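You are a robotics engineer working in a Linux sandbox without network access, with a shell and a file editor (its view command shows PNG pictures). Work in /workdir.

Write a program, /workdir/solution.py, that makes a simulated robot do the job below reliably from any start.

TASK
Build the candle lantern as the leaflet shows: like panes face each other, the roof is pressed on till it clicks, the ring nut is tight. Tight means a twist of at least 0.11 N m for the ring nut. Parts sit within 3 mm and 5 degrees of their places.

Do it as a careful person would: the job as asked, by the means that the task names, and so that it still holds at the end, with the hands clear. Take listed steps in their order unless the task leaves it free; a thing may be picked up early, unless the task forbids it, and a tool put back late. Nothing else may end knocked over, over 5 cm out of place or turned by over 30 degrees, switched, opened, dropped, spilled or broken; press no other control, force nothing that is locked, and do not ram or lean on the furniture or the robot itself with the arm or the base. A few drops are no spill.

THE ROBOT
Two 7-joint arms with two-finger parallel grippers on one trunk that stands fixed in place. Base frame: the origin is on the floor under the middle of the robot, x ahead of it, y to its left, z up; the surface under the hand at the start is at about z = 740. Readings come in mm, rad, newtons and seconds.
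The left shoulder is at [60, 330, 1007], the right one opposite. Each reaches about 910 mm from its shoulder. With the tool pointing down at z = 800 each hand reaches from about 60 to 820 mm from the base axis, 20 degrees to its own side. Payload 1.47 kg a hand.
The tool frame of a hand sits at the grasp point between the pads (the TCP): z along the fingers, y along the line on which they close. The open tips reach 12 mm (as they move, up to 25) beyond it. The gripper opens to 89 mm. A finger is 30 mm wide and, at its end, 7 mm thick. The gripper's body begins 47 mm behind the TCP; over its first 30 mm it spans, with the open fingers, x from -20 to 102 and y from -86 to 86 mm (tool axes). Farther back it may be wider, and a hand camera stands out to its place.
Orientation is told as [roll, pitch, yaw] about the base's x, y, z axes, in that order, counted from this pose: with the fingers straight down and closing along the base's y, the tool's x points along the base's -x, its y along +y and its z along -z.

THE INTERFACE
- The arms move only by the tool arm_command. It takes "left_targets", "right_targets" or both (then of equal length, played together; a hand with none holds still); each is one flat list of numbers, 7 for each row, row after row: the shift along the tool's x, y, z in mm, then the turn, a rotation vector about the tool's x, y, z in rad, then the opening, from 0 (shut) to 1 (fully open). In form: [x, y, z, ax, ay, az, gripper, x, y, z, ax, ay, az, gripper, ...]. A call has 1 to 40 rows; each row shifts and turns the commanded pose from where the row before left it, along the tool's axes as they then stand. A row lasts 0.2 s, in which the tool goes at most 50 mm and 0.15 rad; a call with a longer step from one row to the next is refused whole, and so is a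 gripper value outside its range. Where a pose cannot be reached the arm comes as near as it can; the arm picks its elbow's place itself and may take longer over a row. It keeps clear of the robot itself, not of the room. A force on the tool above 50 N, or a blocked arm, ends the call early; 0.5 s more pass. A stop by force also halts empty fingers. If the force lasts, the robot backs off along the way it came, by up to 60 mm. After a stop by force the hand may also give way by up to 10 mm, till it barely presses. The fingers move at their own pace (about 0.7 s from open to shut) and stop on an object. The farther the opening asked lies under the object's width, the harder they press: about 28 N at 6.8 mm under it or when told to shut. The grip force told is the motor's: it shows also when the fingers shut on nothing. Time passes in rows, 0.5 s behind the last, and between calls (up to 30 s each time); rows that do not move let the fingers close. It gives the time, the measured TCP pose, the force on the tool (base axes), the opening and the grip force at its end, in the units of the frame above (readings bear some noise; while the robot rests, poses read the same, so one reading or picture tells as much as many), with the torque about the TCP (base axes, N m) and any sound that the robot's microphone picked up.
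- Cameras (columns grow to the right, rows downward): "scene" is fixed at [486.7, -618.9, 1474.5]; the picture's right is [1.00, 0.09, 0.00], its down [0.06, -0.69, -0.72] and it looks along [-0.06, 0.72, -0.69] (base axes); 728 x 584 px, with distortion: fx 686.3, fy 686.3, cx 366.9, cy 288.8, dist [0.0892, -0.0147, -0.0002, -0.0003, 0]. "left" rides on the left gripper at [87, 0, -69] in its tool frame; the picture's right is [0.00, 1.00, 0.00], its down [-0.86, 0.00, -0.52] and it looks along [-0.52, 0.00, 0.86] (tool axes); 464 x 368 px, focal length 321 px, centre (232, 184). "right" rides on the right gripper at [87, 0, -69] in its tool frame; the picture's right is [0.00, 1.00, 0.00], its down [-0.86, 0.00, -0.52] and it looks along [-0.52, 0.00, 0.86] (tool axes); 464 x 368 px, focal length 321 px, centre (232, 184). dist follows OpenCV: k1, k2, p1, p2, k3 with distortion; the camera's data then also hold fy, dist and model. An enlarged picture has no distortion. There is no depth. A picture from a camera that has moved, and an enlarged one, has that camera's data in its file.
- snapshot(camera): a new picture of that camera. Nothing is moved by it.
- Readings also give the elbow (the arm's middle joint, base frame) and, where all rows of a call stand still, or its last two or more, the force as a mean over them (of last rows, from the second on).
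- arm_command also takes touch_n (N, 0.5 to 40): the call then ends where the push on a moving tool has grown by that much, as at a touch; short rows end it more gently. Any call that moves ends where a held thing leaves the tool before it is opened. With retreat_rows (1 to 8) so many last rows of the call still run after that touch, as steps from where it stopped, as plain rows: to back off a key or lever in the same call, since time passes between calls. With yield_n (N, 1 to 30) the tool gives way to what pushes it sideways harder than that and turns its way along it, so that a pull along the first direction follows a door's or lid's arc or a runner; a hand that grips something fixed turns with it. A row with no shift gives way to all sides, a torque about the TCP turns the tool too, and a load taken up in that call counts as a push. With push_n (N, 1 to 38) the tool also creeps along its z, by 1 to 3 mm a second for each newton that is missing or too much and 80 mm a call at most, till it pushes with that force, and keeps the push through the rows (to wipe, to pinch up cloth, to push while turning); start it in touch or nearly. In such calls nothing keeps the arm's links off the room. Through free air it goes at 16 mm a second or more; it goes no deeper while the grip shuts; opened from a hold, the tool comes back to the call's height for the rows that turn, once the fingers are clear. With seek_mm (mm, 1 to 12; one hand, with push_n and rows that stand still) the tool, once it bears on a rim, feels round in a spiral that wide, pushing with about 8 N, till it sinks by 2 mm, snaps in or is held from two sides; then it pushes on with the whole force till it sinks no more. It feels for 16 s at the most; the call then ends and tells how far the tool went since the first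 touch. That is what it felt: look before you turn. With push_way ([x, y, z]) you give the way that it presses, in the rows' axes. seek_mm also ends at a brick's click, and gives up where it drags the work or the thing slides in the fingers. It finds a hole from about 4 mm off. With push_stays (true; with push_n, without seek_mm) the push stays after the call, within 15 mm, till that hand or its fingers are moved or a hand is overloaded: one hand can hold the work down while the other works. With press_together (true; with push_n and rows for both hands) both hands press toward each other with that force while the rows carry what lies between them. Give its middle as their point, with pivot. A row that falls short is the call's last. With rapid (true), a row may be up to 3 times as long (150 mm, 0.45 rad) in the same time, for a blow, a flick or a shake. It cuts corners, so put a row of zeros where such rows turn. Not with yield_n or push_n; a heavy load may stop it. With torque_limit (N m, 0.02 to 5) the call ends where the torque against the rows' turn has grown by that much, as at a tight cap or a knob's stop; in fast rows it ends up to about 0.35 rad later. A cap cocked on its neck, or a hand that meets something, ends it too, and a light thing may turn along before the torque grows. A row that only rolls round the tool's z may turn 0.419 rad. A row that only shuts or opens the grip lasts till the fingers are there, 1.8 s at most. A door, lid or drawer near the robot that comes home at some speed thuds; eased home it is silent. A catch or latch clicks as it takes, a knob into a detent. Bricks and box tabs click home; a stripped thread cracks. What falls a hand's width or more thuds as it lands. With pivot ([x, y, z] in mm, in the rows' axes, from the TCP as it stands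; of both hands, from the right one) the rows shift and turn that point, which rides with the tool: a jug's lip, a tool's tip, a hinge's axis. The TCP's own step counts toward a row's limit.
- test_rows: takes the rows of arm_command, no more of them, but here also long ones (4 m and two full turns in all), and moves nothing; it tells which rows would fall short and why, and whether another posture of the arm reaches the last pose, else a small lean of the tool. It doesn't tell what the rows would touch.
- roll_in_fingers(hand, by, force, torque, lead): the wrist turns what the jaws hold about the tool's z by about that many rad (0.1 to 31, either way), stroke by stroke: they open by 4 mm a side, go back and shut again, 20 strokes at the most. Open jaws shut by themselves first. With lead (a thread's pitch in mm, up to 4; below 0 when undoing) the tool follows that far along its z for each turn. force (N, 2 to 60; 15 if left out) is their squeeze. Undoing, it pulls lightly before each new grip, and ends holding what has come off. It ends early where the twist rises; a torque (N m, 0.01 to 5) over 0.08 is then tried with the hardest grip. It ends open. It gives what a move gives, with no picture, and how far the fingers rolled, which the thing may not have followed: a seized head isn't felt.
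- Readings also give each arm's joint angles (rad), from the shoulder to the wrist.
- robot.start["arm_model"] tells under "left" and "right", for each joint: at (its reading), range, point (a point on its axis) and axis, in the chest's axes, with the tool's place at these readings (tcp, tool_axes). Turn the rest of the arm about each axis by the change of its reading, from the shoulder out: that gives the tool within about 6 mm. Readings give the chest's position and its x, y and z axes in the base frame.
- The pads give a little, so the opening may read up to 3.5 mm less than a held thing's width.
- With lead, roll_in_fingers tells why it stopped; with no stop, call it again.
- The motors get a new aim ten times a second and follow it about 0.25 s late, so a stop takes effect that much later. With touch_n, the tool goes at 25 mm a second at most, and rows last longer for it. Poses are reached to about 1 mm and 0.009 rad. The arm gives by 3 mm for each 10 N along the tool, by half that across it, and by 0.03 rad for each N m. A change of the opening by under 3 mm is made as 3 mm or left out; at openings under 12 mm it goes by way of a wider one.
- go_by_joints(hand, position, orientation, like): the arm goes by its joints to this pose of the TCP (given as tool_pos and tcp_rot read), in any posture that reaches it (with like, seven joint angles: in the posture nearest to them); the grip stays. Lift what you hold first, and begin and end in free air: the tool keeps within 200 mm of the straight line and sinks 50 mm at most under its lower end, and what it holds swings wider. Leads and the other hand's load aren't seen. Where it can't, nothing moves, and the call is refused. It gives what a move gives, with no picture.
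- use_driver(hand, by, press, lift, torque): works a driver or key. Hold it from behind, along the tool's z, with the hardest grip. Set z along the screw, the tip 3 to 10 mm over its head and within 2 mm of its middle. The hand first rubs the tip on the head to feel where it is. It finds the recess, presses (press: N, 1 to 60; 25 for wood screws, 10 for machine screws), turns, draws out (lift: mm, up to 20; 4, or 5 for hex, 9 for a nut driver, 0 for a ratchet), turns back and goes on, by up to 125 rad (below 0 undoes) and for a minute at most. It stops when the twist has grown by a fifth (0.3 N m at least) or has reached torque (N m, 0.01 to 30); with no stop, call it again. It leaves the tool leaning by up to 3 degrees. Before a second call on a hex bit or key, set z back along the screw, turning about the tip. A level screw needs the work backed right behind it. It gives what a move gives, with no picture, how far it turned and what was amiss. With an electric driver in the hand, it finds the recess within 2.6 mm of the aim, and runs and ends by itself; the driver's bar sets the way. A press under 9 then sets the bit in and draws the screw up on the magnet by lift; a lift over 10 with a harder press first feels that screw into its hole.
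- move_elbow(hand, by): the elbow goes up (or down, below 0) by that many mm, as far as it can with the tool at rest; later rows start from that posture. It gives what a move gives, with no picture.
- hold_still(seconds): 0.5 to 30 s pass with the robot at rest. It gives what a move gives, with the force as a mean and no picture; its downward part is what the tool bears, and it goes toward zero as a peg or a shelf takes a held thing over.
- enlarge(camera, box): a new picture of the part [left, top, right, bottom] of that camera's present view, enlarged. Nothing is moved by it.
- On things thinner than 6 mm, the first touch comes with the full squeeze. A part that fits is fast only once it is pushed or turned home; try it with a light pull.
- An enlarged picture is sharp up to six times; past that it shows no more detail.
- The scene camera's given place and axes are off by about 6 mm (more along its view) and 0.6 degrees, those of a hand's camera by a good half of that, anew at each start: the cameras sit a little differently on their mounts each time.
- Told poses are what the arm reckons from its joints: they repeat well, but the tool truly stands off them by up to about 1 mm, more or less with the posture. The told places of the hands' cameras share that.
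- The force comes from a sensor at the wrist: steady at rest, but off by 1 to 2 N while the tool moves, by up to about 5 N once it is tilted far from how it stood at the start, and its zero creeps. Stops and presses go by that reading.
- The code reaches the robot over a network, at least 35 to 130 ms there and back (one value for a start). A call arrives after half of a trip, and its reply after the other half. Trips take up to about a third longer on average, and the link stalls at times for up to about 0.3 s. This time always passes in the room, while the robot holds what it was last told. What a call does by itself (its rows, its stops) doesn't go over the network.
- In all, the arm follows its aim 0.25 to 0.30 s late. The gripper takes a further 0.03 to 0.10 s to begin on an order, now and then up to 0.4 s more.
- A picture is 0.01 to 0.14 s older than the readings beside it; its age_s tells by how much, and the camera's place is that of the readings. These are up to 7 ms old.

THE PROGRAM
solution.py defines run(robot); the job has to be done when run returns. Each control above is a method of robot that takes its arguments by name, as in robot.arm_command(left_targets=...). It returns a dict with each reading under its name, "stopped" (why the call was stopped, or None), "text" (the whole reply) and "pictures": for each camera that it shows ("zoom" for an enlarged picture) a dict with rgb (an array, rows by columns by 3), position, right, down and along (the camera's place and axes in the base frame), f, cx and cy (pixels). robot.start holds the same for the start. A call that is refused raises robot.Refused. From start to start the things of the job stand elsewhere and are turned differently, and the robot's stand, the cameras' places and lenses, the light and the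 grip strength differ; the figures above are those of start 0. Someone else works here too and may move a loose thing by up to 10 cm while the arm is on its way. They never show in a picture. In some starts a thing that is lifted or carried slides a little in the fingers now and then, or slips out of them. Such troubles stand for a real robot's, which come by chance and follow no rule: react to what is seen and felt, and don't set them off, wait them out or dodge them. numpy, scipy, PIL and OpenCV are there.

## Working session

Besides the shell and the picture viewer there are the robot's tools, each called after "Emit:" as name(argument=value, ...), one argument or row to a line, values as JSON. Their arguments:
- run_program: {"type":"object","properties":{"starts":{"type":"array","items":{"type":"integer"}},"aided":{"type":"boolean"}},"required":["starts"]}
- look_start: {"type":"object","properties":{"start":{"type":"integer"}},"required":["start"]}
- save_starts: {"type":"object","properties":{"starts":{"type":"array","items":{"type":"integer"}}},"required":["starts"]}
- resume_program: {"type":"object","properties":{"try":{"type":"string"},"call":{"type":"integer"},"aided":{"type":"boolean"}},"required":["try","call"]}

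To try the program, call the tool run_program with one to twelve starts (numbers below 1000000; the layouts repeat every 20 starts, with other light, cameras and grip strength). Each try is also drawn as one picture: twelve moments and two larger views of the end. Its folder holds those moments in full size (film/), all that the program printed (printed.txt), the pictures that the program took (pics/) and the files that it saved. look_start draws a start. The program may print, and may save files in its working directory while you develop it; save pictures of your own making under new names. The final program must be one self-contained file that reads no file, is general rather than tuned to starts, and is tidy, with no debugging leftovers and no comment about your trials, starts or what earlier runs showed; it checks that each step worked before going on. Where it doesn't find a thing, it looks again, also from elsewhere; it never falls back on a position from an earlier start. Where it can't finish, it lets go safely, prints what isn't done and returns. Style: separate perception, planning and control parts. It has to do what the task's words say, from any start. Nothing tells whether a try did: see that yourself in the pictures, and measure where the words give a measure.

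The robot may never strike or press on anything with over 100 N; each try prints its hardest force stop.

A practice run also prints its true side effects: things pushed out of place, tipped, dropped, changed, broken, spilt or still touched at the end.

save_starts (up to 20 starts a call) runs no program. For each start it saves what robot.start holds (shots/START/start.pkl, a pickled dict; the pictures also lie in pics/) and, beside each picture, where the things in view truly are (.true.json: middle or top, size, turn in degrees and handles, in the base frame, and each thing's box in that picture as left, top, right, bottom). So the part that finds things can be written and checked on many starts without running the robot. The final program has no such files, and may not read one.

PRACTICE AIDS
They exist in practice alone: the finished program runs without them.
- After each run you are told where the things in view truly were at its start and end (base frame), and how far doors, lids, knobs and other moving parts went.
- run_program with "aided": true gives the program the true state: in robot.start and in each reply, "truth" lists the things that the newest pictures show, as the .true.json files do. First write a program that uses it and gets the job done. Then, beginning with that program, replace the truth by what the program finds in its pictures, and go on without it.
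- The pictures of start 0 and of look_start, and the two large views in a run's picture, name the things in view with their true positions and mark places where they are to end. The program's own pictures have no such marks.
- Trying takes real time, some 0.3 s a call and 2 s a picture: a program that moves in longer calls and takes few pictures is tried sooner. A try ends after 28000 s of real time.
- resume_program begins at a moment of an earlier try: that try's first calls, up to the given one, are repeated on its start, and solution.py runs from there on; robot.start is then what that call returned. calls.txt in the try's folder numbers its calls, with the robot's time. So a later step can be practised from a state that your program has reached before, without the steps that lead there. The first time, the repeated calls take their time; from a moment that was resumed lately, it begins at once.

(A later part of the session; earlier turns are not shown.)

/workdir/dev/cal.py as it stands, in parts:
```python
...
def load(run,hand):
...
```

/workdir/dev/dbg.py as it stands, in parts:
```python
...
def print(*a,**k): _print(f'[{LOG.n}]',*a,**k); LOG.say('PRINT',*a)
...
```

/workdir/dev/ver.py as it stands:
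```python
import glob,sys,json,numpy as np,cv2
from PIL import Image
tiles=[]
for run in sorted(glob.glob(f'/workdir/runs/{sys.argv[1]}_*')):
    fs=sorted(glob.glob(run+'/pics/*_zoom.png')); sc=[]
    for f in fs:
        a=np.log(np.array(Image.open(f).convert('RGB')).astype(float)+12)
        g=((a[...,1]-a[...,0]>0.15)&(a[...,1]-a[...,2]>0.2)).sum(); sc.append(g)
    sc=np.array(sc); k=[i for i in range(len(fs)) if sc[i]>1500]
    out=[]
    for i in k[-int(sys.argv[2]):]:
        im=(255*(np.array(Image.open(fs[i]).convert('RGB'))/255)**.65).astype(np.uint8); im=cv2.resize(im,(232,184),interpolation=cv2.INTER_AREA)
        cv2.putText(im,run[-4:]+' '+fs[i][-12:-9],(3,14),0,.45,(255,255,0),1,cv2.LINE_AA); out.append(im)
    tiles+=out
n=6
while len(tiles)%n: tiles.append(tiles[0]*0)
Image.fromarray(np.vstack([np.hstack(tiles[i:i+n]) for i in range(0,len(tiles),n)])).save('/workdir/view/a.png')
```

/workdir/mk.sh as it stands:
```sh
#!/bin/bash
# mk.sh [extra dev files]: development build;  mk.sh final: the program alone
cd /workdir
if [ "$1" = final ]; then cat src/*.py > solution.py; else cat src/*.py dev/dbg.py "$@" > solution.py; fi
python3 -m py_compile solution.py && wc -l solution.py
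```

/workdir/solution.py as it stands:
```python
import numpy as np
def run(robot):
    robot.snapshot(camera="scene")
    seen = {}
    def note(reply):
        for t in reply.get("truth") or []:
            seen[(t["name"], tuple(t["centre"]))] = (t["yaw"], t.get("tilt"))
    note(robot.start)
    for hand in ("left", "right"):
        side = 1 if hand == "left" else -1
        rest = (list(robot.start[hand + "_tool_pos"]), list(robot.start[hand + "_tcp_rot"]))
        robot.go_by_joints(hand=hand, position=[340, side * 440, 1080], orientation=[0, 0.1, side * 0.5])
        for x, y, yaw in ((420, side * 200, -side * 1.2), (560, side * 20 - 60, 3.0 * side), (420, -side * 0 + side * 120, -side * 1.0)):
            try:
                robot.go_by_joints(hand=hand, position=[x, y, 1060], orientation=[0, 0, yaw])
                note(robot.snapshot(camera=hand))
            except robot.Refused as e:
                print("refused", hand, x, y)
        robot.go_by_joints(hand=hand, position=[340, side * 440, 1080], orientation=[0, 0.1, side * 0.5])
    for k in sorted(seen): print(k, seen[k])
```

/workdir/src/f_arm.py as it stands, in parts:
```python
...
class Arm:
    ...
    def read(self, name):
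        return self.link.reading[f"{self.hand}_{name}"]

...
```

Emit:
resume_program(
  try="051_start2004",
  call=424,
  aided=true,
)

```text
start 2004: the program ran to its end; ended at 756 s after 17 calls; force stops 0; side effects: none; picture: runs/053_start2004/film.png
truly, at the start (base frame, mm): lantern frame middle [455.0, 30.0, 794.0], turned 66.0 degrees; votive cup middle [531.0, -114.0, 754.0], turned -38.0 degrees; votive candle middle [295.0, 150.0, 767.0], turned 75.0 degrees; orange glass pane middle [474.0, 288.0, 792.0], turned 0.0 degrees; green glass pane middle [474.0, 184.0, 792.0], turned 0.0 degrees; orange glass pane middle [474.0, 236.0, 792.0], turned 0.0 degrees; green glass pane middle [474.0, 132.0, 792.0], turned 0.0 degrees; copper cowl middle [433.0, -282.0, 746.0], turned -3.0 degrees; lantern roof middle [349.0, -155.0, 778.0], turned 70.0 degrees; ring nut middle [331.0, 20.0, 748.0], turned -32.0 degrees; leaflet middle [741.0, 53.0, 873.0], turned -90.0 degrees
truly, at the end (base frame, mm): lantern frame middle [453.0, 31.0, 794.0], turned 62.0 degrees; green glass pane middle [432.0, -10.0, 798.0], turned -28.0 degrees; orange glass pane middle [412.0, 52.0, 798.0], turned 63.0 degrees; green glass pane middle [474.0, 72.0, 798.0], turned 152.0 degrees; copper cowl middle [454.0, 30.0, 902.0], turned 30.0 degrees; lantern roof middle [453.0, 31.0, 878.0], turned 62.0 degrees; ring nut middle [453.0, 31.0, 930.0], turned 157.0 degrees
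('copper cowl', (454.0, 30.0, 902.0)) (30.0, 0)
('green glass pane', (432.0, -10.0, 798.0)) (-28.0, 0)
('green glass pane', (474.0, 72.0, 798.0)) (152.0, 0)
('lantern frame', (453.0, 31.0, 794.0)) (62.0, 0)
('lantern roof', (453.0, 31.0, 878.0)) (62.0, 0)
('leaflet', (741.0, 53.0, 873.0)) (-90.0, 0)
('orange glass pane', (412.0, 52.0, 798.0)) (63.0, 0)
('orange glass pane', (493.0, 9.0, 798.0)) (-118.0, 0)
('ring nut', (453.0, 31.0, 930.0)) (157.0, 0)
('votive candle', (453.0, 31.0, 776.0)) (107.0, 0)
('votive cup', (453.0, 31.0, 760.0)) (-50.0, 0)
```

Emit:
resume_program(
  try="051_start2006",
  call=360,
  aided=true,
)

```text
start 2006: the program ran to its end; ended at 667 s after 17 calls; force stops 0; side effects: none; picture: runs/054_start2006/film.png
truly, at the start (base frame, mm): lantern frame middle [443.0, -34.0, 794.0], turned 170.0 degrees; votive cup middle [339.0, 108.0, 754.0], turned -108.0 degrees; votive candle middle [391.0, 295.0, 767.0], turned -77.0 degrees; orange glass pane middle [424.0, 238.0, 792.0], turned 0.0 degrees; green glass pane middle [424.0, 134.0, 792.0], turned 0.0 degrees; orange glass pane middle [424.0, 186.0, 792.0], turned 0.0 degrees; green glass pane middle [424.0, 82.0, 792.0], turned 0.0 degrees; copper cowl middle [368.0, -379.0, 746.0], turned -91.0 degrees; lantern roof middle [462.0, -247.0, 778.0], turned 12.0 degrees; ring nut middle [237.0, 160.0, 748.0], turned 178.0 degrees; leaflet middle [730.0, 1.0, 873.0], turned -102.0 degrees
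truly, at the end (base frame, mm): lantern frame middle [442.0, -34.0, 794.0], turned 169.0 degrees; orange glass pane middle [397.0, -25.0, 798.0], turned 79.0 degrees; green glass pane middle [451.0, 11.0, 798.0], turned -11.0 degrees; copper cowl middle [442.0, -34.0, 902.0], turned -26.0 degrees; lantern roof middle [442.0, -34.0, 878.0], turned 79.0 degrees; ring nut middle [442.0, -34.0, 930.0], turned 155.0 degrees
('copper cowl', (442.0, -34.0, 902.0)) (-26.0, 0)
('green glass pane', (433.0, -79.0, 798.0)) (-11.0, 0)
('green glass pane', (451.0, 11.0, 798.0)) (-11.0, 0)
('lantern frame', (442.0, -34.0, 794.0)) (169.0, 0)
('lantern roof', (442.0, -34.0, 878.0)) (79.0, 0)
('leaflet', (730.0, 1.0, 873.0)) (-102.0, 0)
('orange glass pane', (397.0, -25.0, 798.0)) (79.0, 0)
('orange glass pane', (487.0, -43.0, 798.0)) (79.0, 0)
('ring nut', (442.0, -34.0, 930.0)) (155.0, 0)
('votive candle', (443.0, -34.0, 776.0)) (-179.0, 0)
('votive cup', (442.0, -34.0, 760.0)) (-119.0, 0)
```

```bash
cd /workdir && ./mk.sh final && cmp solution.py old/final_a.py && cmp solution.py runs/051_start2000/solution.py && echo same
```

```text
1989 solution.py
same
```

Emit:
run_program(
  starts=[2012,2013,2014,2015,2016,2017,2018,2019,73541,410228,650013,999996],
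)

```text
start 2012: the program ran to its end; ended at 685 s after 401 calls; force stops 0; side effects: none; picture: runs/055_start2012/film.png
truly, at the start (base frame, mm): lantern frame middle [626.0, 151.0, 794.0], turned -94.0 degrees; votive cup middle [694.0, 304.0, 754.0], turned 153.0 degrees; votive candle middle [403.0, 310.0, 767.0], turned -60.0 degrees; orange glass pane middle [574.0, 388.0, 792.0], turned 0.0 degrees; green glass pane middle [574.0, 284.0, 792.0], turned 0.0 degrees; orange glass pane middle [574.0, 336.0, 792.0], turned 0.0 degrees; green glass pane middle [574.0, 232.0, 792.0], turned 0.0 degrees; copper cowl middle [403.0, -65.0, 746.0], turned 15.0 degrees; lantern roof middle [693.0, -106.0, 778.0], turned 24.0 degrees; ring nut middle [491.0, -83.0, 748.0], turned -99.0 degrees
truly, at the end (base frame, mm): lantern frame middle [626.0, 150.0, 794.0], turned -95.0 degrees; votive candle middle [626.0, 150.0, 776.0], turned -35.0 degrees; orange glass pane middle [581.0, 155.0, 798.0], turned -95.0 degrees; green glass pane middle [622.0, 105.0, 798.0], turned 175.0 degrees; orange glass pane middle [672.0, 146.0, 798.0], turned -95.0 degrees; green glass pane middle [630.0, 196.0, 798.0], turned -5.0 degrees; copper cowl middle [626.0, 151.0, 902.0], turned 85.0 degrees; lantern roof middle [626.0, 150.0, 878.0], turned 85.0 degrees; ring nut middle [626.0, 150.0, 930.0], turned -84.0 degrees
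The ring nut is tightened to 0.22 N m.
The lantern is built.

start 2013: the program ran to its end; ended at 617 s after 361 calls; force stops 0; side effects: none; picture: runs/055_start2013/film.png
truly, at the start (base frame, mm): lantern frame middle [545.0, -22.0, 794.0], turned -85.0 degrees; votive cup middle [361.0, 21.0, 754.0], turned 113.0 degrees; votive candle middle [340.0, 261.0, 767.0], turned -110.0 degrees; orange glass pane middle [524.0, 238.0, 792.0], turned 0.0 degrees; green glass pane middle [524.0, 134.0, 792.0], turned 0.0 degrees; orange glass pane middle [524.0, 186.0, 792.0], turned 0.0 degrees; green glass pane middle [524.0, 82.0, 792.0], turned 0.0 degrees; copper cowl middle [421.0, -163.0, 746.0], turned 112.0 degrees; lantern roof middle [583.0, -248.0, 778.0], turned 100.0 degrees; ring nut middle [443.0, -289.0, 748.0], turned 12.0 degrees
truly, at the end (base frame, mm): lantern frame middle [546.0, -21.0, 794.0], turned -86.0 degrees; votive cup middle [546.0, -22.0, 760.0], turned 86.0 degrees; votive candle middle [547.0, -22.0, 776.0], turned -164.0 degrees; orange glass pane middle [500.0, -25.0, 798.0], turned 94.0 degrees; green glass pane middle [542.0, 25.0, 798.0], turned 4.0 degrees; copper cowl middle [546.0, -21.0, 902.0], turned 70.0 degrees; lantern roof middle [546.0, -21.0, 878.0], turned -176.0 degrees; ring nut middle [546.0, -21.0, 930.0], turned -107.0 degrees
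The ring nut is tightened to 0.28 N m.
The lantern is built.

start 2014: the program ran to its end; ended at 770 s after 460 calls; force stops 0; side effects: none; picture: runs/055_start2014/film.png
truly, at the start (base frame, mm): lantern frame middle [461.0, 28.0, 794.0], turned 4.0 degrees; votive cup middle [364.0, 188.0, 754.0], turned 60.0 degrees; votive candle middle [600.0, 131.0, 767.0], turned -82.0 degrees; orange glass pane middle [474.0, 338.0, 792.0], turned 0.0 degrees; green glass pane middle [474.0, 234.0, 792.0], turned 0.0 degrees; orange glass pane middle [474.0, 286.0, 792.0], turned 0.0 degrees; green glass pane middle [474.0, 182.0, 792.0], turned 0.0 degrees; copper cowl middle [343.0, -5.0, 746.0], turned -122.0 degrees; lantern roof middle [400.0, -184.0, 778.0], turned 131.0 degrees; ring nut middle [542.0, -88.0, 748.0], turned 81.0 degrees; leaflet middle [776.0, -41.0, 873.0], turned -93.0 degrees
truly, at the end (base frame, mm): lantern frame middle [459.0, 33.0, 794.0], turned -1.0 degrees; orange glass pane middle [461.0, 79.0, 798.0], turned 179.0 degrees; green glass pane middle [414.0, 34.0, 798.0], turned 89.0 degrees; copper cowl middle [460.0, 33.0, 902.0], turned -124.0 degrees; lantern roof middle [459.0, 33.0, 878.0], turned 179.0 degrees; ring nut middle [459.0, 33.0, 930.0], turned 154.0 degrees
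Looking again, as the fingers closed to 13.3 mm, not on the nut.
The ring nut is tightened to 0.24 N m.
The lantern is built.

start 2015: the program ran to its end; ended at 645 s after 377 calls; force stops 0; side effects: none; picture: runs/055_start2015/film.png
truly, at the start (base frame, mm): lantern frame middle [509.0, 82.0, 794.0], turned -11.0 degrees; votive cup middle [351.0, 26.0, 754.0], turned -141.0 degrees; votive candle middle [396.0, 328.0, 767.0], turned -109.0 degrees; orange glass pane middle [474.0, 338.0, 792.0], turned 0.0 degrees; green glass pane middle [474.0, 234.0, 792.0], turned 0.0 degrees; orange glass pane middle [474.0, 286.0, 792.0], turned 0.0 degrees; green glass pane middle [474.0, 182.0, 792.0], turned 0.0 degrees; copper cowl middle [399.0, -125.0, 746.0], turned 66.0 degrees; lantern roof middle [544.0, -68.0, 778.0], turned 89.0 degrees; ring nut middle [311.0, -255.0, 748.0], turned -59.0 degrees; leaflet middle [808.0, 40.0, 873.0], turned -94.0 degrees
truly, at the end (base frame, mm): lantern frame middle [508.0, 84.0, 794.0], turned -12.0 degrees; orange glass pane middle [463.0, 93.0, 798.0], turned -102.0 degrees; copper cowl middle [508.0, 84.0, 902.0], turned 123.0 degrees; lantern roof middle [508.0, 84.0, 878.0], turned 78.0 degrees; ring nut middle [508.0, 84.0, 930.0], turned 159.0 degrees
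Looking again, as the part slipped out of the fingers.
The ring nut is tightened to 0.24 N m.
The lantern is built.

start 2016: the program ran to its end; ended at 629 s after 362 calls; force stops 0; side effects: none; picture: runs/055_start2016/film.png
truly, at the start (base frame, mm): lantern frame middle [553.0, -12.0, 794.0], turned -70.0 degrees; votive cup middle [406.0, -162.0, 754.0], turned 113.0 degrees; votive candle middle [394.0, 139.0, 767.0], turned -56.0 degrees; orange glass pane middle [474.0, 238.0, 792.0], turned 0.0 degrees; green glass pane middle [474.0, 134.0, 792.0], turned 0.0 degrees; orange glass pane middle [474.0, 186.0, 792.0], turned 0.0 degrees; green glass pane middle [474.0, 82.0, 792.0], turned 0.0 degrees; copper cowl middle [358.0, 50.0, 746.0], turned 21.0 degrees; lantern roof middle [559.0, -230.0, 778.0], turned 108.0 degrees; ring nut middle [313.0, -261.0, 748.0], turned -34.0 degrees
truly, at the end (base frame, mm): lantern frame middle [554.0, -11.0, 794.0], turned -73.0 degrees; votive cup middle [554.0, -11.0, 760.0], turned 176.0 degrees; votive candle middle [555.0, -11.0, 776.0], turned -39.0 degrees; green glass pane middle [568.0, -54.0, 798.0], turned 17.0 degrees; green glass pane middle [541.0, 33.0, 798.0], turned 17.0 degrees; copper cowl middle [554.0, -10.0, 902.0], turned -37.0 degrees; lantern roof middle [554.0, -11.0, 878.0], turned 107.0 degrees; ring nut middle [554.0, -11.0, 930.0], turned 148.0 degrees
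The ring nut is tightened to 0.23 N m.
The lantern is built.

start 2017: the program ran to its end; ended at 722 s after 415 calls; force stops 0; side effects: none; picture: runs/055_start2017/film.png
truly, at the start (base frame, mm): lantern frame middle [502.0, 75.0, 794.0], turned 125.0 degrees; votive cup middle [368.0, 302.0, 754.0], turned -169.0 degrees; votive candle middle [620.0, 238.0, 767.0], turned 1.0 degrees; orange glass pane middle [474.0, 338.0, 792.0], turned 0.0 degrees; green glass pane middle [474.0, 234.0, 792.0], turned 0.0 degrees; orange glass pane middle [474.0, 286.0, 792.0], turned 0.0 degrees; green glass pane middle [474.0, 182.0, 792.0], turned 0.0 degrees; copper cowl middle [313.0, -76.0, 746.0], turned 38.0 degrees; lantern roof middle [560.0, -156.0, 778.0], turned 119.0 degrees; ring nut middle [384.0, 88.0, 748.0], turned -28.0 degrees; leaflet middle [770.0, 64.0, 873.0], turned -91.0 degrees
truly, at the end (base frame, mm): lantern frame middle [506.0, 74.0, 794.0], turned 124.0 degrees; green glass pane middle [468.0, 49.0, 798.0], turned 125.0 degrees; orange glass pane middle [480.0, 112.0, 798.0], turned -146.0 degrees; copper cowl middle [506.0, 75.0, 902.0], turned 12.0 degrees; lantern roof middle [506.0, 74.0, 878.0], turned 124.0 degrees; ring nut middle [506.0, 74.0, 930.0], turned -96.0 degrees
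Looking again, as the fingers closed to 35.5 mm, not on the roof.
The ring nut is tightened to 0.22 N m.
The lantern is built.

start 2018: the program ran to its end; ended at 684 s after 399 calls; force stops 0; side effects: none; picture: runs/055_start2018/film.png
truly, at the start (base frame, mm): lantern frame middle [387.0, -58.0, 794.0], turned -179.0 degrees; votive cup middle [298.0, 114.0, 754.0], turned 80.0 degrees; votive candle middle [321.0, 334.0, 767.0], turned 130.0 degrees; orange glass pane middle [424.0, 288.0, 792.0], turned 0.0 degrees; green glass pane middle [424.0, 184.0, 792.0], turned 0.0 degrees; orange glass pane middle [424.0, 236.0, 792.0], turned 0.0 degrees; green glass pane middle [424.0, 132.0, 792.0], turned 0.0 degrees; copper cowl middle [300.0, -170.0, 746.0], turned 57.0 degrees; lantern roof middle [495.0, -295.0, 778.0], turned 66.0 degrees; ring nut middle [471.0, 59.0, 748.0], turned -126.0 degrees; leaflet middle [693.0, -68.0, 873.0], turned -87.0 degrees
truly, at the end (base frame, mm): lantern frame middle [388.0, -61.0, 794.0], turned 179.0 degrees; orange glass pane middle [386.0, -107.0, 798.0], turned 179.0 degrees; green glass pane middle [342.0, -60.0, 798.0], turned 88.0 degrees; orange glass pane middle [388.0, -15.0, 798.0], turned -1.0 degrees; copper cowl middle [388.0, -61.0, 902.0], turned 141.0 degrees; lantern roof middle [388.0, -61.0, 878.0], turned 89.0 degrees; ring nut middle [388.0, -61.0, 930.0], turned -119.0 degrees
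Looking again, as the part slipped out of the fingers.
The ring nut is tightened to 0.25 N m.
The lantern is built.

start 2019: the program ran to its end; ended at 653 s after 380 calls; force stops 0; side effects: none; picture: runs/055_start2019/film.png
truly, at the start (base frame, mm): lantern frame middle [437.0, -159.0, 794.0], turned 177.0 degrees; votive cup middle [415.0, 339.0, 754.0], turned -48.0 degrees; votive candle middle [237.0, 16.0, 767.0], turned -1.0 degrees; orange glass pane middle [424.0, 238.0, 792.0], turned 0.0 degrees; green glass pane middle [424.0, 134.0, 792.0], turned 0.0 degrees; orange glass pane middle [424.0, 186.0, 792.0], turned 0.0 degrees; green glass pane middle [424.0, 82.0, 792.0], turned 0.0 degrees; copper cowl middle [415.0, -8.0, 746.0], turned -158.0 degrees; lantern roof middle [300.0, -317.0, 778.0], turned 89.0 degrees; ring nut middle [330.0, -166.0, 748.0], turned -109.0 degrees; leaflet middle [703.0, 46.0, 873.0], turned -85.0 degrees
truly, at the end (base frame, mm): lantern frame middle [437.0, -159.0, 794.0], turned 176.0 degrees; orange glass pane middle [441.0, -113.0, 798.0], turned -4.0 degrees; green glass pane middle [392.0, -156.0, 798.0], turned -94.0 degrees; copper cowl middle [437.0, -158.0, 902.0], turned 168.0 degrees; lantern roof middle [437.0, -159.0, 878.0], turned 176.0 degrees; ring nut middle [437.0, -159.0, 930.0], turned 142.0 degrees
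The ring nut is tightened to 0.23 N m.
The lantern is built.

start 73541: the program ran to its end; ended at 644 s after 365 calls; force stops 0; side effects: none; picture: runs/055_start73541/film.png
truly, at the start (base frame, mm): lantern frame middle [435.0, -139.0, 794.0], turned 112.0 degrees; votive cup middle [336.0, 177.0, 754.0], turned -31.0 degrees; votive candle middle [321.0, 78.0, 767.0], turned -43.0 degrees; orange glass pane middle [424.0, 188.0, 792.0], turned 0.0 degrees; green glass pane middle [424.0, 84.0, 792.0], turned 0.0 degrees; orange glass pane middle [424.0, 136.0, 792.0], turned 0.0 degrees; green glass pane middle [424.0, 32.0, 792.0], turned 0.0 degrees; copper cowl middle [292.0, -8.0, 746.0], turned 16.0 degrees; lantern roof middle [280.0, -227.0, 778.0], turned 4.0 degrees; ring nut middle [445.0, -314.0, 748.0], turned -160.0 degrees; leaflet middle [673.0, -64.0, 873.0], turned -96.0 degrees
truly, at the end (base frame, mm): lantern frame middle [437.0, -141.0, 794.0], turned 109.0 degrees; votive cup middle [437.0, -141.0, 760.0], turned -12.0 degrees; orange glass pane middle [452.0, -185.0, 798.0], turned -161.0 degrees; green glass pane middle [393.0, -156.0, 798.0], turned -71.0 degrees; copper cowl middle [437.0, -141.0, 902.0], turned -39.0 degrees; lantern roof middle [437.0, -141.0, 878.0], turned 19.0 degrees; ring nut middle [437.0, -141.0, 930.0], turned -120.0 degrees
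The ring nut is tightened to 0.22 N m.
The lantern is built.

start 410228: the program ran to its end; ended at 677 s after 398 calls; force stops 0; side effects: none; picture: runs/055_start410228/film.png
truly, at the start (base frame, mm): lantern frame middle [542.0, 101.0, 794.0], turned -91.0 degrees; votive cup middle [407.0, 362.0, 754.0], turned 127.0 degrees; votive candle middle [415.0, 237.0, 767.0], turned -164.0 degrees; orange glass pane middle [524.0, 388.0, 792.0], turned 0.0 degrees; green glass pane middle [524.0, 284.0, 792.0], turned 0.0 degrees; orange glass pane middle [524.0, 336.0, 792.0], turned 0.0 degrees; green glass pane middle [524.0, 232.0, 792.0], turned 0.0 degrees; copper cowl middle [377.0, 105.0, 746.0], turned -73.0 degrees; lantern roof middle [607.0, -67.0, 778.0], turned 60.0 degrees; ring nut middle [413.0, -41.0, 748.0], turned -61.0 degrees; leaflet middle [807.0, 29.0, 873.0], turned -91.0 degrees
truly, at the end (base frame, mm): lantern frame middle [546.0, 100.0, 794.0], turned -94.0 degrees; orange glass pane middle [500.0, 103.0, 798.0], turned -94.0 degrees; green glass pane middle [542.0, 54.0, 798.0], turned 176.0 degrees; copper cowl middle [546.0, 100.0, 902.0], turned -18.0 degrees; lantern roof middle [546.0, 100.0, 878.0], turned 86.0 degrees; ring nut middle [546.0, 100.0, 930.0], turned -95.0 degrees
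The ring nut is tightened to 0.23 N m.
The lantern is built.

start 650013: the program ran to its end; ended at 730 s after 418 calls; force stops 0; side effects: none; picture: runs/055_start650013/film.png
truly, at the start (base frame, mm): lantern frame middle [545.0, -22.0, 794.0], turned -85.0 degrees; votive cup middle [361.0, 21.0, 754.0], turned 113.0 degrees; votive candle middle [340.0, 261.0, 767.0], turned -110.0 degrees; orange glass pane middle [524.0, 238.0, 792.0], turned 0.0 degrees; green glass pane middle [524.0, 134.0, 792.0], turned 0.0 degrees; orange glass pane middle [524.0, 186.0, 792.0], turned 0.0 degrees; green glass pane middle [524.0, 82.0, 792.0], turned 0.0 degrees; copper cowl middle [421.0, -163.0, 746.0], turned 112.0 degrees; lantern roof middle [583.0, -248.0, 778.0], turned 100.0 degrees; ring nut middle [443.0, -289.0, 748.0], turned 12.0 degrees; leaflet middle [808.0, -51.0, 873.0], turned -99.0 degrees
truly, at the end (base frame, mm): lantern frame middle [547.0, -23.0, 794.0], turned -86.0 degrees; votive candle middle [548.0, -22.0, 776.0], turned -165.0 degrees; orange glass pane middle [502.0, -26.0, 798.0], turned 94.0 degrees; green glass pane middle [551.0, -69.0, 798.0], turned 4.0 degrees; orange glass pane middle [593.0, -19.0, 798.0], turned 94.0 degrees; green glass pane middle [544.0, 23.0, 798.0], turned 4.0 degrees; copper cowl middle [548.0, -22.0, 902.0], turned 71.0 degrees; lantern roof middle [547.0, -23.0, 878.0], turned 4.0 degrees; ring nut middle [547.0, -23.0, 930.0], turned -113.0 degrees
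Looking again, as the part slipped out of the fingers.
Looking again, as the roof is not seen where it was.
The ring nut is tightened to 0.22 N m.
The lantern is built.

start 999996: the program ran to its end; ended at 621 s after 371 calls; force stops 0; side effects: none; picture: runs/055_start999996/film.png
truly, at the start (base frame, mm): lantern frame middle [553.0, -12.0, 794.0], turned -70.0 degrees; votive cup middle [407.0, -162.0, 754.0], turned 113.0 degrees; votive candle middle [394.0, 140.0, 767.0], turned -56.0 degrees; orange glass pane middle [474.0, 238.0, 792.0], turned 0.0 degrees; green glass pane middle [474.0, 134.0, 792.0], turned 0.0 degrees; orange glass pane middle [474.0, 186.0, 792.0], turned 0.0 degrees; green glass pane middle [474.0, 82.0, 792.0], turned 0.0 degrees; copper cowl middle [358.0, 50.0, 746.0], turned 21.0 degrees; lantern roof middle [559.0, -230.0, 778.0], turned 108.0 degrees; ring nut middle [313.0, -261.0, 748.0], turned -34.0 degrees; leaflet middle [756.0, -138.0, 873.0], turned -89.0 degrees
truly, at the end (base frame, mm): lantern frame middle [553.0, -13.0, 794.0], turned -73.0 degrees; votive cup middle [554.0, -13.0, 760.0], turned 175.0 degrees; votive candle middle [554.0, -13.0, 776.0], turned -40.0 degrees; orange glass pane middle [509.0, -26.0, 798.0], turned 107.0 degrees; green glass pane middle [540.0, 32.0, 798.0], turned 17.0 degrees; copper cowl middle [553.0, -13.0, 902.0], turned -38.0 degrees; lantern roof middle [553.0, -13.0, 878.0], turned 107.0 degrees; ring nut middle [553.0, -13.0, 930.0], turned 150.0 degrees
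The ring nut is tightened to 0.22 N m.
The lantern is built.
```

```bash
cd /workdir && sed -i 's/cv2.putText(im,run\[-4:\]/cv2.putText(im,run.split("start")[1]/' dev/ver.py && python3 dev/ver.py 055 3; for s in 2014 2015 2017 2018 650013; do echo -n "$s: "; ls runs/055_start$s/pics/*.png | sed 's/.*\///; s/.png//; s/_zoom/z/; s/_left/L/; s/_right/R/' | tail -n +14 | tr '\n' ' '; echo; done
```

```text
2014: 040z 048z 049z 051z 052L 058z 059z 062z 063L 076z 084z 085z 087z 088L 103z 111z 112z 126z 133z 134z 148z 155z 156z 170z 177z 178z 193z 200z 201z 229z 236z 237z 253z 269L 273L 277R 280R 285z 293z 311L 314L 318R 321R 326z 334z 341z 350z 351z 505z 
2015: 039z 046z 047z 050z 051L 064z 072z 073z 075z 076L 091z 099z 100z 115z 122z 123z 137z 145z 146z 159z 166z 167z 181z 188z 189z 209z 222L 225L 230R 233R 240z 247z 248z 262z 269z 279z 280z 418z 
2017: 040z 048z 049z 052z 053L 066z 074z 075z 077z 078L 093z 101z 102z 117z 124z 125z 139z 146z 147z 161z 168z 169z 184z 197L 201L 205R 208R 215z 222z 223z 245z 252z 253z 267z 283L 287L 291R 294R 296z 304z 310z 321z 322z 459z 
2018: 040z 047z 049z 051z 052L 070z 078z 079z 081z 082L 098z 106z 107z 125z 132z 133z 148z 155z 156z 169z 176z 177z 193z 200z 201z 222z 229z 230z 244z 260L 264L 268R 271R 274z 283z 289z 300z 301z 442z 
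650013: 039z 055L 058L 063R 067R 075z 083z 084z 087z 088L 103z 111z 112z 114z 115L 130z 137z 138z 153z 160z 161z 175z 181z 182z 196z 203z 204z 218z 227L 230L 235R 238R 245z 251R 252z 274z 280z 281z 295z 302z 313z 314z 462z 
```

View /workdir/view/a.png

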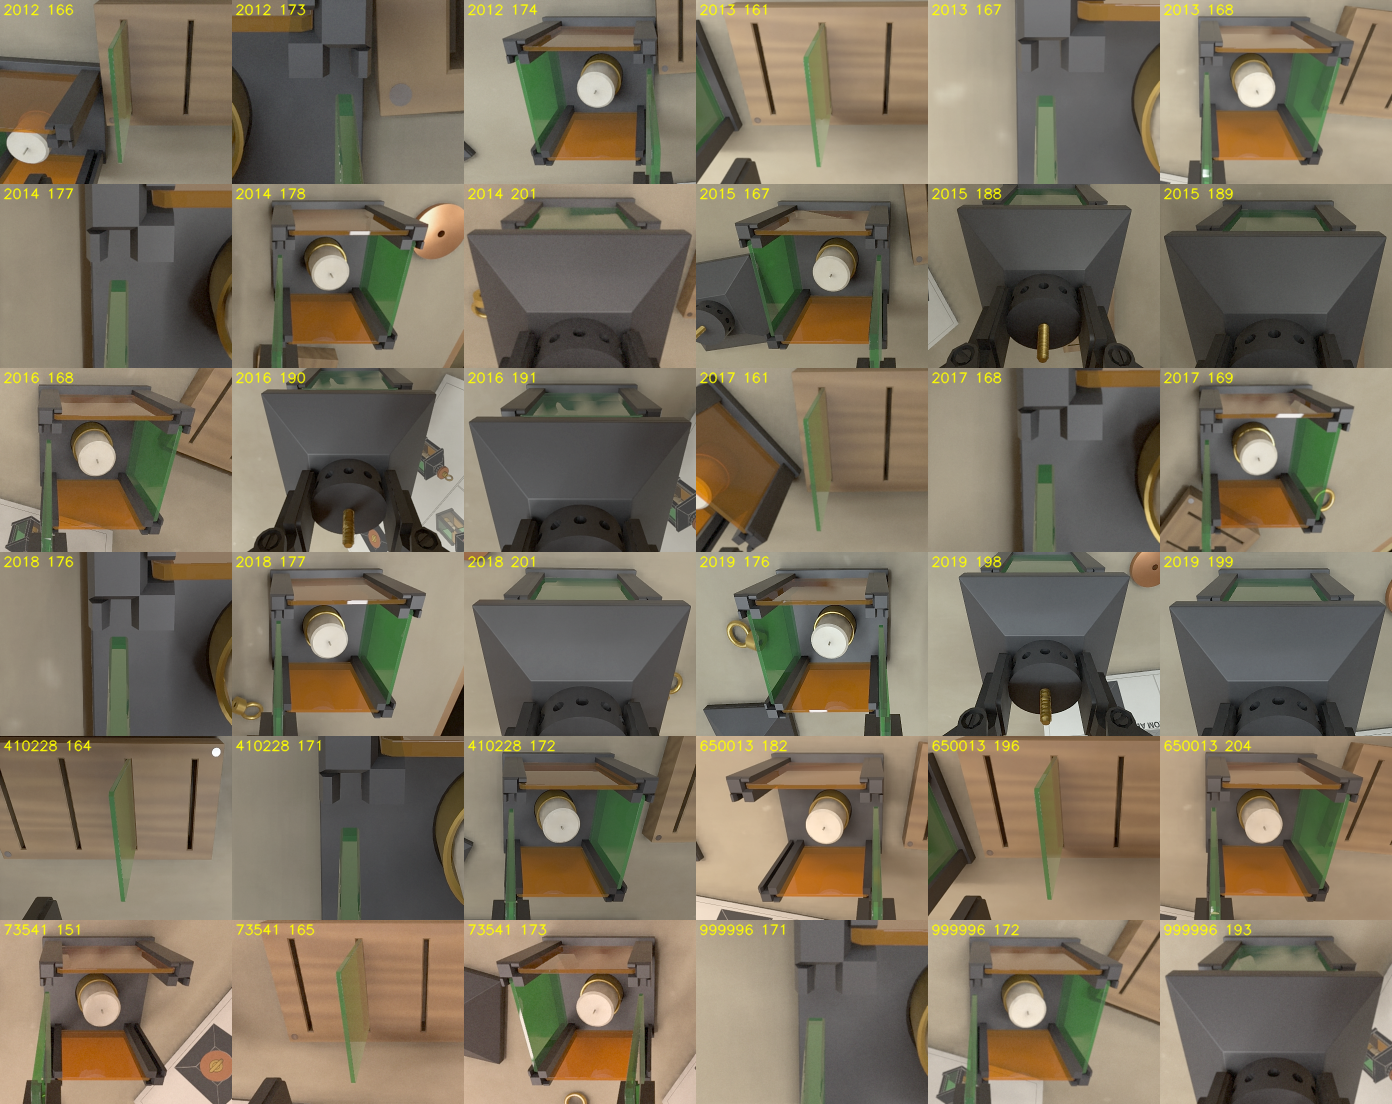

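```bash
cd /workdir && python3 - <<'E'
import json,glob,numpy as np,cv2
from PIL import Image
last={2012:174,2013:168,2014:178,2015:167,2016:168,2017:169,2018:177,2019:176,73541:173,410228:172,650013:204,999996:172}
green={2012:[(622,105),(630,196)],2013:[(542,25)],2014:[(414,34)],2015:[],2016:[(568,-54),(541,33)],2017:[(468,49)],2018:[(342,-60)],2019:[(392,-156)],73541:[(393,-156)],410228:[(542,54)],650013:[(551,-69),(544,23)],999996:[(540,32)]}
for s,k in last.items():
    j=json.load(open(f'runs/055_start{s}/pics/{k:03d}_zoom.json')); p=np.array(j['position'][:2]); r=np.array(j['right'][:2])
    print(s,[round(float((np.array(g)-p)@r),1) for g in green[s]],'calls',open(f'runs/055_start{s}/calls.txt').read().split('\n')[-2].split()[0])
def L(s,k):
    f=glob.glob(f'runs/055_start{s}/pics/{k:03d}_*.png')[0]
    im=(255*(np.array(Image.open(f).convert('RGB'))/255)**.7).astype(np.uint8); im=cv2.resize(im,(348,276),interpolation=cv2.INTER_AREA)
    cv2.putText(im,f'{s} {k}',(3,16),0,.5,(255,255,0),1,cv2.LINE_AA); return im
T=[L(*a) for a in ((2014,280),(2014,285),(2014,293),(2014,321),(2017,184),(2017,208),(2017,215),(2015,233),(2018,244),(2018,271),(650013,218),(650013,238))]
Image.fromarray(np.vstack([np.hstack(T[i:i+4]) for i in range(0,12,4)])).save('view/c.png')
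E
```

```text
2012 [-91.8, -0.5] calls 401
2013 [95.1] calls 361
2014 [93.1] calls 460
2015 [] calls 377
2016 [0.5, 91.5] calls 362
2017 [90.1] calls 415
2018 [91.4] calls 399
2019 [-91.4] calls 380
73541 [-91.4] calls 365
410228 [0.4] calls 398
650013 [-0.8, 91.4] calls 418
999996 [92.2] calls 371
```

View /workdir/view/c.png

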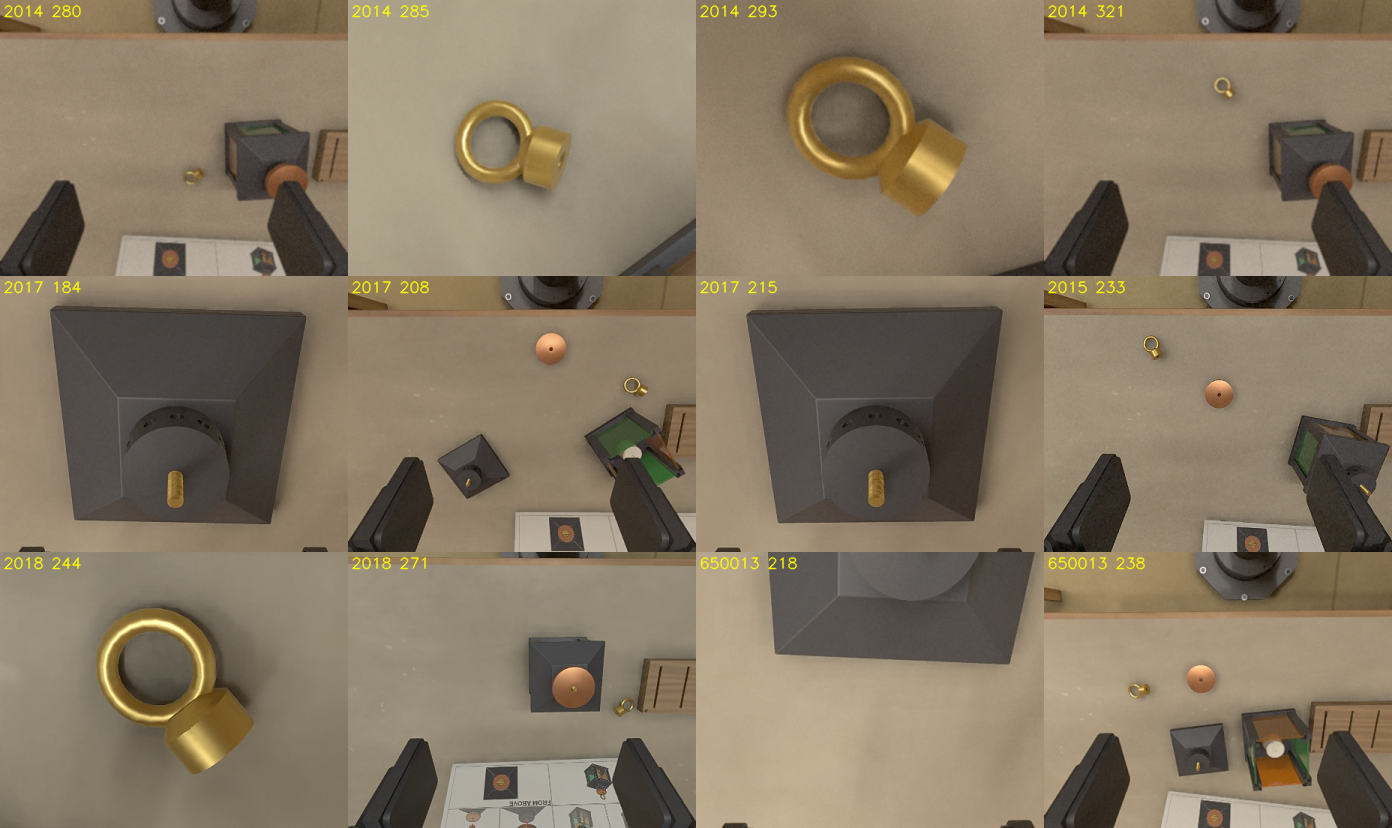

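```bash
cd /workdir && cmp solution.py old/final_a.py && cat > solution.py <<'E'
import numpy as np
def run(robot):
    seen = set()
    def note(reply):
        for t in reply.get("truth") or []:
            if t["name"] != "leaflet":
                seen.add((t["name"], tuple(int(v) for v in t["centre"]), t["yaw"], t.get("tilt")))
    def greens():
        return sum("green" in s[0] for s in seen)
    note(robot.snapshot(camera="scene"))
    for hand in ("left", "right"):
        side = 1 if hand == "left" else -1
        robot.go_by_joints(hand=hand, position=[340, side * 440, 1080], orientation=[0, 0.1, side * 0.5])
        for x, y, yaw in ((420, side * 200, -side * 1.2), (560, side * 20 - 60, 3.0 * side), (600, side * 60, 3.0 * side), (520, side * 260, -side * 1.5), (420, side * 120, -side * 1.0), (330, side * 40, 0)):
            if len(seen) >= 10:
                break
            try:
                robot.go_by_joints(hand=hand, position=[x, y, 1060], orientation=[0, 0, yaw])
                note(robot.snapshot(camera=hand))
            except robot.Refused:
                pass
        robot.go_by_joints(hand=hand, position=[340, side * 440, 1080], orientation=[0, 0.1, side * 0.5])
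    print(len(seen), "things;", "; ".join(f"{s[0].split()[0 if 'pane' in s[0] else 1]} {s[1]} {s[2]:.0f}/{s[3]}" for s in sorted(seen) if "pane" in s[0] or "votive" in s[0]))
E
```

```text
(no output)
```

Emit:
resume_program(
  try="055_start2013",
  call=361,
  aided=true,
)

```text
start 2013: the program ran to its end; ended at 622 s after 5 calls; force stops 0; side effects: none; picture: runs/056_start2013/film.png
truly, at the start (base frame, mm): lantern frame middle [545.0, -22.0, 794.0], turned -85.0 degrees; votive cup middle [361.0, 21.0, 754.0], turned 113.0 degrees; votive candle middle [340.0, 261.0, 767.0], turned -110.0 degrees; orange glass pane middle [524.0, 238.0, 792.0], turned 0.0 degrees; green glass pane middle [524.0, 134.0, 792.0], turned 0.0 degrees; orange glass pane middle [524.0, 186.0, 792.0], turned 0.0 degrees; green glass pane middle [524.0, 82.0, 792.0], turned 0.0 degrees; copper cowl middle [421.0, -163.0, 746.0], turned 112.0 degrees; lantern roof middle [583.0, -248.0, 778.0], turned 100.0 degrees; ring nut middle [443.0, -289.0, 748.0], turned 12.0 degrees
truly, at the end (base frame, mm): lantern frame middle [546.0, -21.0, 794.0], turned -86.0 degrees; votive cup middle [546.0, -22.0, 760.0], turned 86.0 degrees; votive candle middle [547.0, -22.0, 776.0], turned -164.0 degrees; orange glass pane middle [500.0, -25.0, 798.0], turned 94.0 degrees; green glass pane middle [549.0, -67.0, 798.0], turned 4.0 degrees; orange glass pane middle [592.0, -18.0, 798.0], turned 94.0 degrees; green glass pane middle [542.0, 25.0, 798.0], turned 4.0 degrees; copper cowl middle [546.0, -21.0, 902.0], turned 70.0 degrees; lantern roof middle [546.0, -21.0, 878.0], turned -176.0 degrees; ring nut middle [546.0, -21.0, 930.0], turned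 -107.0 degrees
10 things; green (542, 25, 798) 4/0; green (549, -67, 798) 4/0; orange (500, -25, 798) 94/0; orange (592, -18, 798) 94/0; candle (547, -22, 776) -164/0; cup (546, -22, 760) 86/0
```

Emit:
resume_program(
  try="055_start2014",
  call=460,
  aided=true,
)

```text
start 2014: the program ran to its end; ended at 775 s after 5 calls; force stops 0; side effects: none; picture: runs/057_start2014/film.png
truly, at the start (base frame, mm): lantern frame middle [461.0, 28.0, 794.0], turned 4.0 degrees; votive cup middle [364.0, 188.0, 754.0], turned 60.0 degrees; votive candle middle [600.0, 131.0, 767.0], turned -82.0 degrees; orange glass pane middle [474.0, 338.0, 792.0], turned 0.0 degrees; green glass pane middle [474.0, 234.0, 792.0], turned 0.0 degrees; orange glass pane middle [474.0, 286.0, 792.0], turned 0.0 degrees; green glass pane middle [474.0, 182.0, 792.0], turned 0.0 degrees; copper cowl middle [343.0, -5.0, 746.0], turned -122.0 degrees; lantern roof middle [400.0, -184.0, 778.0], turned 131.0 degrees; ring nut middle [542.0, -88.0, 748.0], turned 81.0 degrees; leaflet middle [776.0, -41.0, 873.0], turned -93.0 degrees
truly, at the end (base frame, mm): lantern frame middle [459.0, 33.0, 794.0], turned -1.0 degrees; votive cup middle [460.0, 34.0, 760.0], turned 28.0 degrees; votive candle middle [460.0, 33.0, 776.0], turned -173.0 degrees; orange glass pane middle [461.0, 79.0, 798.0], turned 179.0 degrees; green glass pane middle [414.0, 34.0, 798.0], turned 89.0 degrees; orange glass pane middle [458.0, -13.0, 798.0], turned 179.0 degrees; green glass pane middle [506.0, 32.0, 798.0], turned 89.0 degrees; copper cowl middle [460.0, 33.0, 902.0], turned -124.0 degrees; ring nut middle [459.0, 33.0, 930.0], turned 154.0 degrees
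10 things; green (414, 34, 798) 89/0; green (506, 32, 798) 89/0; orange (458, -13, 798) 179/0; orange (461, 79, 798) 179/0; candle (460, 33, 776) -173/0; cup (460, 34, 760) 28/0
```

Emit:
resume_program(
  try="055_start2015",
  call=377,
  aided=true,
)

```text
start 2015: the program ran to its end; ended at 656 s after 7 calls; force stops 0; side effects: none; picture: runs/058_start2015/film.png
truly, at the start (base frame, mm): lantern frame middle [509.0, 82.0, 794.0], turned -11.0 degrees; votive cup middle [351.0, 26.0, 754.0], turned -141.0 degrees; votive candle middle [396.0, 328.0, 767.0], turned -109.0 degrees; orange glass pane middle [474.0, 338.0, 792.0], turned 0.0 degrees; green glass pane middle [474.0, 234.0, 792.0], turned 0.0 degrees; orange glass pane middle [474.0, 286.0, 792.0], turned 0.0 degrees; green glass pane middle [474.0, 182.0, 792.0], turned 0.0 degrees; copper cowl middle [399.0, -125.0, 746.0], turned 66.0 degrees; lantern roof middle [544.0, -68.0, 778.0], turned 89.0 degrees; ring nut middle [311.0, -255.0, 748.0], turned -59.0 degrees; leaflet middle [808.0, 40.0, 873.0], turned -94.0 degrees
truly, at the end (base frame, mm): lantern frame middle [508.0, 84.0, 794.0], turned -12.0 degrees; orange glass pane middle [463.0, 93.0, 798.0], turned -102.0 degrees; green glass pane middle [518.0, 130.0, 798.0], turned -12.0 degrees; copper cowl middle [508.0, 84.0, 902.0], turned 123.0 degrees; lantern roof middle [508.0, 84.0, 878.0], turned 78.0 degrees; ring nut middle [508.0, 84.0, 930.0], turned 159.0 degrees
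10 things; green (499, 39, 798) -12/0; green (518, 130, 798) -12/0; orange (463, 93, 798) -102/0; orange (552, 74, 798) -102/0; candle (508, 85, 776) 149/0; cup (508, 85, 760) -92/0
```

Emit:
resume_program(
  try="055_start2017",
  call=415,
  aided=true,
)

```text
start 2017: the program ran to its end; ended at 727 s after 5 calls; force stops 0; side effects: none; picture: runs/059_start2017/film.png
truly, at the start (base frame, mm): lantern frame middle [502.0, 75.0, 794.0], turned 125.0 degrees; votive cup middle [368.0, 302.0, 754.0], turned -169.0 degrees; votive candle middle [620.0, 238.0, 767.0], turned 1.0 degrees; orange glass pane middle [474.0, 338.0, 792.0], turned 0.0 degrees; green glass pane middle [474.0, 234.0, 792.0], turned 0.0 degrees; orange glass pane middle [474.0, 286.0, 792.0], turned 0.0 degrees; green glass pane middle [474.0, 182.0, 792.0], turned 0.0 degrees; copper cowl middle [313.0, -76.0, 746.0], turned 38.0 degrees; lantern roof middle [560.0, -156.0, 778.0], turned 119.0 degrees; ring nut middle [384.0, 88.0, 748.0], turned -28.0 degrees; leaflet middle [770.0, 64.0, 873.0], turned -91.0 degrees
truly, at the end (base frame, mm): lantern frame middle [506.0, 74.0, 794.0], turned 124.0 degrees; votive cup middle [506.0, 75.0, 760.0], turned -150.0 degrees; votive candle middle [506.0, 75.0, 776.0], turned 34.0 degrees; orange glass pane middle [532.0, 36.0, 798.0], turned -146.0 degrees; green glass pane middle [468.0, 49.0, 798.0], turned 125.0 degrees; orange glass pane middle [480.0, 112.0, 798.0], turned -146.0 degrees; green glass pane middle [544.0, 101.0, 798.0], turned 124.0 degrees; copper cowl middle [506.0, 75.0, 902.0], turned 12.0 degrees; lantern roof middle [506.0, 74.0, 878.0], turned 124.0 degrees; ring nut middle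 [506.0, 74.0, 930.0], turned -96.0 degrees
10 things; green (468, 49, 798) 125/0; green (544, 101, 798) 124/0; orange (480, 112, 798) -146/0; orange (532, 36, 798) -146/0; candle (506, 75, 776) 34/0; cup (506, 75, 760) -150/0
```

Emit:
resume_program(
  try="055_start2018",
  call=399,
  aided=true,
)

```text
start 2018: the program ran to its end; ended at 731 s after 29 calls; force stops 0; side effects: none; picture: runs/060_start2018/film.png
truly, at the start (base frame, mm): lantern frame middle [387.0, -58.0, 794.0], turned -179.0 degrees; votive cup middle [298.0, 114.0, 754.0], turned 80.0 degrees; votive candle middle [321.0, 334.0, 767.0], turned 130.0 degrees; orange glass pane middle [424.0, 288.0, 792.0], turned 0.0 degrees; green glass pane middle [424.0, 184.0, 792.0], turned 0.0 degrees; orange glass pane middle [424.0, 236.0, 792.0], turned 0.0 degrees; green glass pane middle [424.0, 132.0, 792.0], turned 0.0 degrees; copper cowl middle [300.0, -170.0, 746.0], turned 57.0 degrees; lantern roof middle [495.0, -295.0, 778.0], turned 66.0 degrees; ring nut middle [471.0, 59.0, 748.0], turned -126.0 degrees; leaflet middle [693.0, -68.0, 873.0], turned -87.0 degrees
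truly, at the end (base frame, mm): lantern frame middle [388.0, -61.0, 794.0], turned 179.0 degrees; orange glass pane middle [386.0, -107.0, 798.0], turned 179.0 degrees; green glass pane middle [342.0, -60.0, 798.0], turned 88.0 degrees; orange glass pane middle [388.0, -15.0, 798.0], turned -1.0 degrees; copper cowl middle [388.0, -61.0, 902.0], turned 141.0 degrees; lantern roof middle [388.0, -61.0, 878.0], turned 89.0 degrees; ring nut middle [388.0, -61.0, 930.0], turned -119.0 degrees
8 things; green (342, -60, 798) 88/0; green (433, -63, 798) 89/0; orange (386, -107, 798) 179/0; orange (388, -15, 798) -1/0
```

Emit:
resume_program(
  try="055_start2019",
  call=380,
  aided=true,
)

```text
start 2019: the program ran to its end; ended at 701 s after 29 calls; force stops 0; side effects: none; picture: runs/061_start2019/film.png
truly, at the start (base frame, mm): lantern frame middle [437.0, -159.0, 794.0], turned 177.0 degrees; votive cup middle [415.0, 339.0, 754.0], turned -48.0 degrees; votive candle middle [237.0, 16.0, 767.0], turned -1.0 degrees; orange glass pane middle [424.0, 238.0, 792.0], turned 0.0 degrees; green glass pane middle [424.0, 134.0, 792.0], turned 0.0 degrees; orange glass pane middle [424.0, 186.0, 792.0], turned 0.0 degrees; green glass pane middle [424.0, 82.0, 792.0], turned 0.0 degrees; copper cowl middle [415.0, -8.0, 746.0], turned -158.0 degrees; lantern roof middle [300.0, -317.0, 778.0], turned 89.0 degrees; ring nut middle [330.0, -166.0, 748.0], turned -109.0 degrees; leaflet middle [703.0, 46.0, 873.0], turned -85.0 degrees
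truly, at the end (base frame, mm): lantern frame middle [437.0, -159.0, 794.0], turned 176.0 degrees; orange glass pane middle [441.0, -113.0, 798.0], turned -4.0 degrees; orange glass pane middle [434.0, -204.0, 798.0], turned -4.0 degrees; green glass pane middle [392.0, -156.0, 798.0], turned -94.0 degrees; copper cowl middle [437.0, -158.0, 902.0], turned 168.0 degrees; lantern roof middle [437.0, -159.0, 878.0], turned 176.0 degrees; ring nut middle [437.0, -159.0, 930.0], turned 142.0 degrees
9 things; green (392, -156, 798) -94/0; green (483, -163, 798) -94/0; orange (434, -204, 798) -4/0; orange (441, -113, 798) -4/0; cup (437, -159, 760) -98/0
```

Emit:
resume_program(
  try="055_start73541",
  call=365,
  aided=true,
)

```text
start 73541: the program ran to its end; ended at 649 s after 5 calls; force stops 0; side effects: none; picture: runs/062_start73541/film.png
truly, at the start (base frame, mm): lantern frame middle [435.0, -139.0, 794.0], turned 112.0 degrees; votive cup middle [336.0, 177.0, 754.0], turned -31.0 degrees; votive candle middle [321.0, 78.0, 767.0], turned -43.0 degrees; orange glass pane middle [424.0, 188.0, 792.0], turned 0.0 degrees; green glass pane middle [424.0, 84.0, 792.0], turned 0.0 degrees; orange glass pane middle [424.0, 136.0, 792.0], turned 0.0 degrees; green glass pane middle [424.0, 32.0, 792.0], turned 0.0 degrees; copper cowl middle [292.0, -8.0, 746.0], turned 16.0 degrees; lantern roof middle [280.0, -227.0, 778.0], turned 4.0 degrees; ring nut middle [445.0, -314.0, 748.0], turned -160.0 degrees; leaflet middle [673.0, -64.0, 873.0], turned -96.0 degrees
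truly, at the end (base frame, mm): lantern frame middle [437.0, -141.0, 794.0], turned 109.0 degrees; votive cup middle [437.0, -141.0, 760.0], turned -12.0 degrees; votive candle middle [437.0, -141.0, 776.0], turned -99.0 degrees; orange glass pane middle [422.0, -98.0, 798.0], turned 19.0 degrees; green glass pane middle [480.0, -125.0, 798.0], turned -70.0 degrees; orange glass pane middle [452.0, -185.0, 798.0], turned -161.0 degrees; green glass pane middle [393.0, -156.0, 798.0], turned -71.0 degrees; copper cowl middle [437.0, -141.0, 902.0], turned -39.0 degrees; lantern roof middle [437.0, -141.0, 878.0], turned 19.0 degrees; ring nut middle [437.0, -141.0, 930.0], turned -120.0 degrees
10 things; green (393, -156, 798) -71/0; green (480, -125, 798) -70/0; orange (422, -98, 798) 19/0; orange (452, -185, 798) -161/0; candle (437, -141, 776) -99/0; cup (437, -141, 760) -12/0
```

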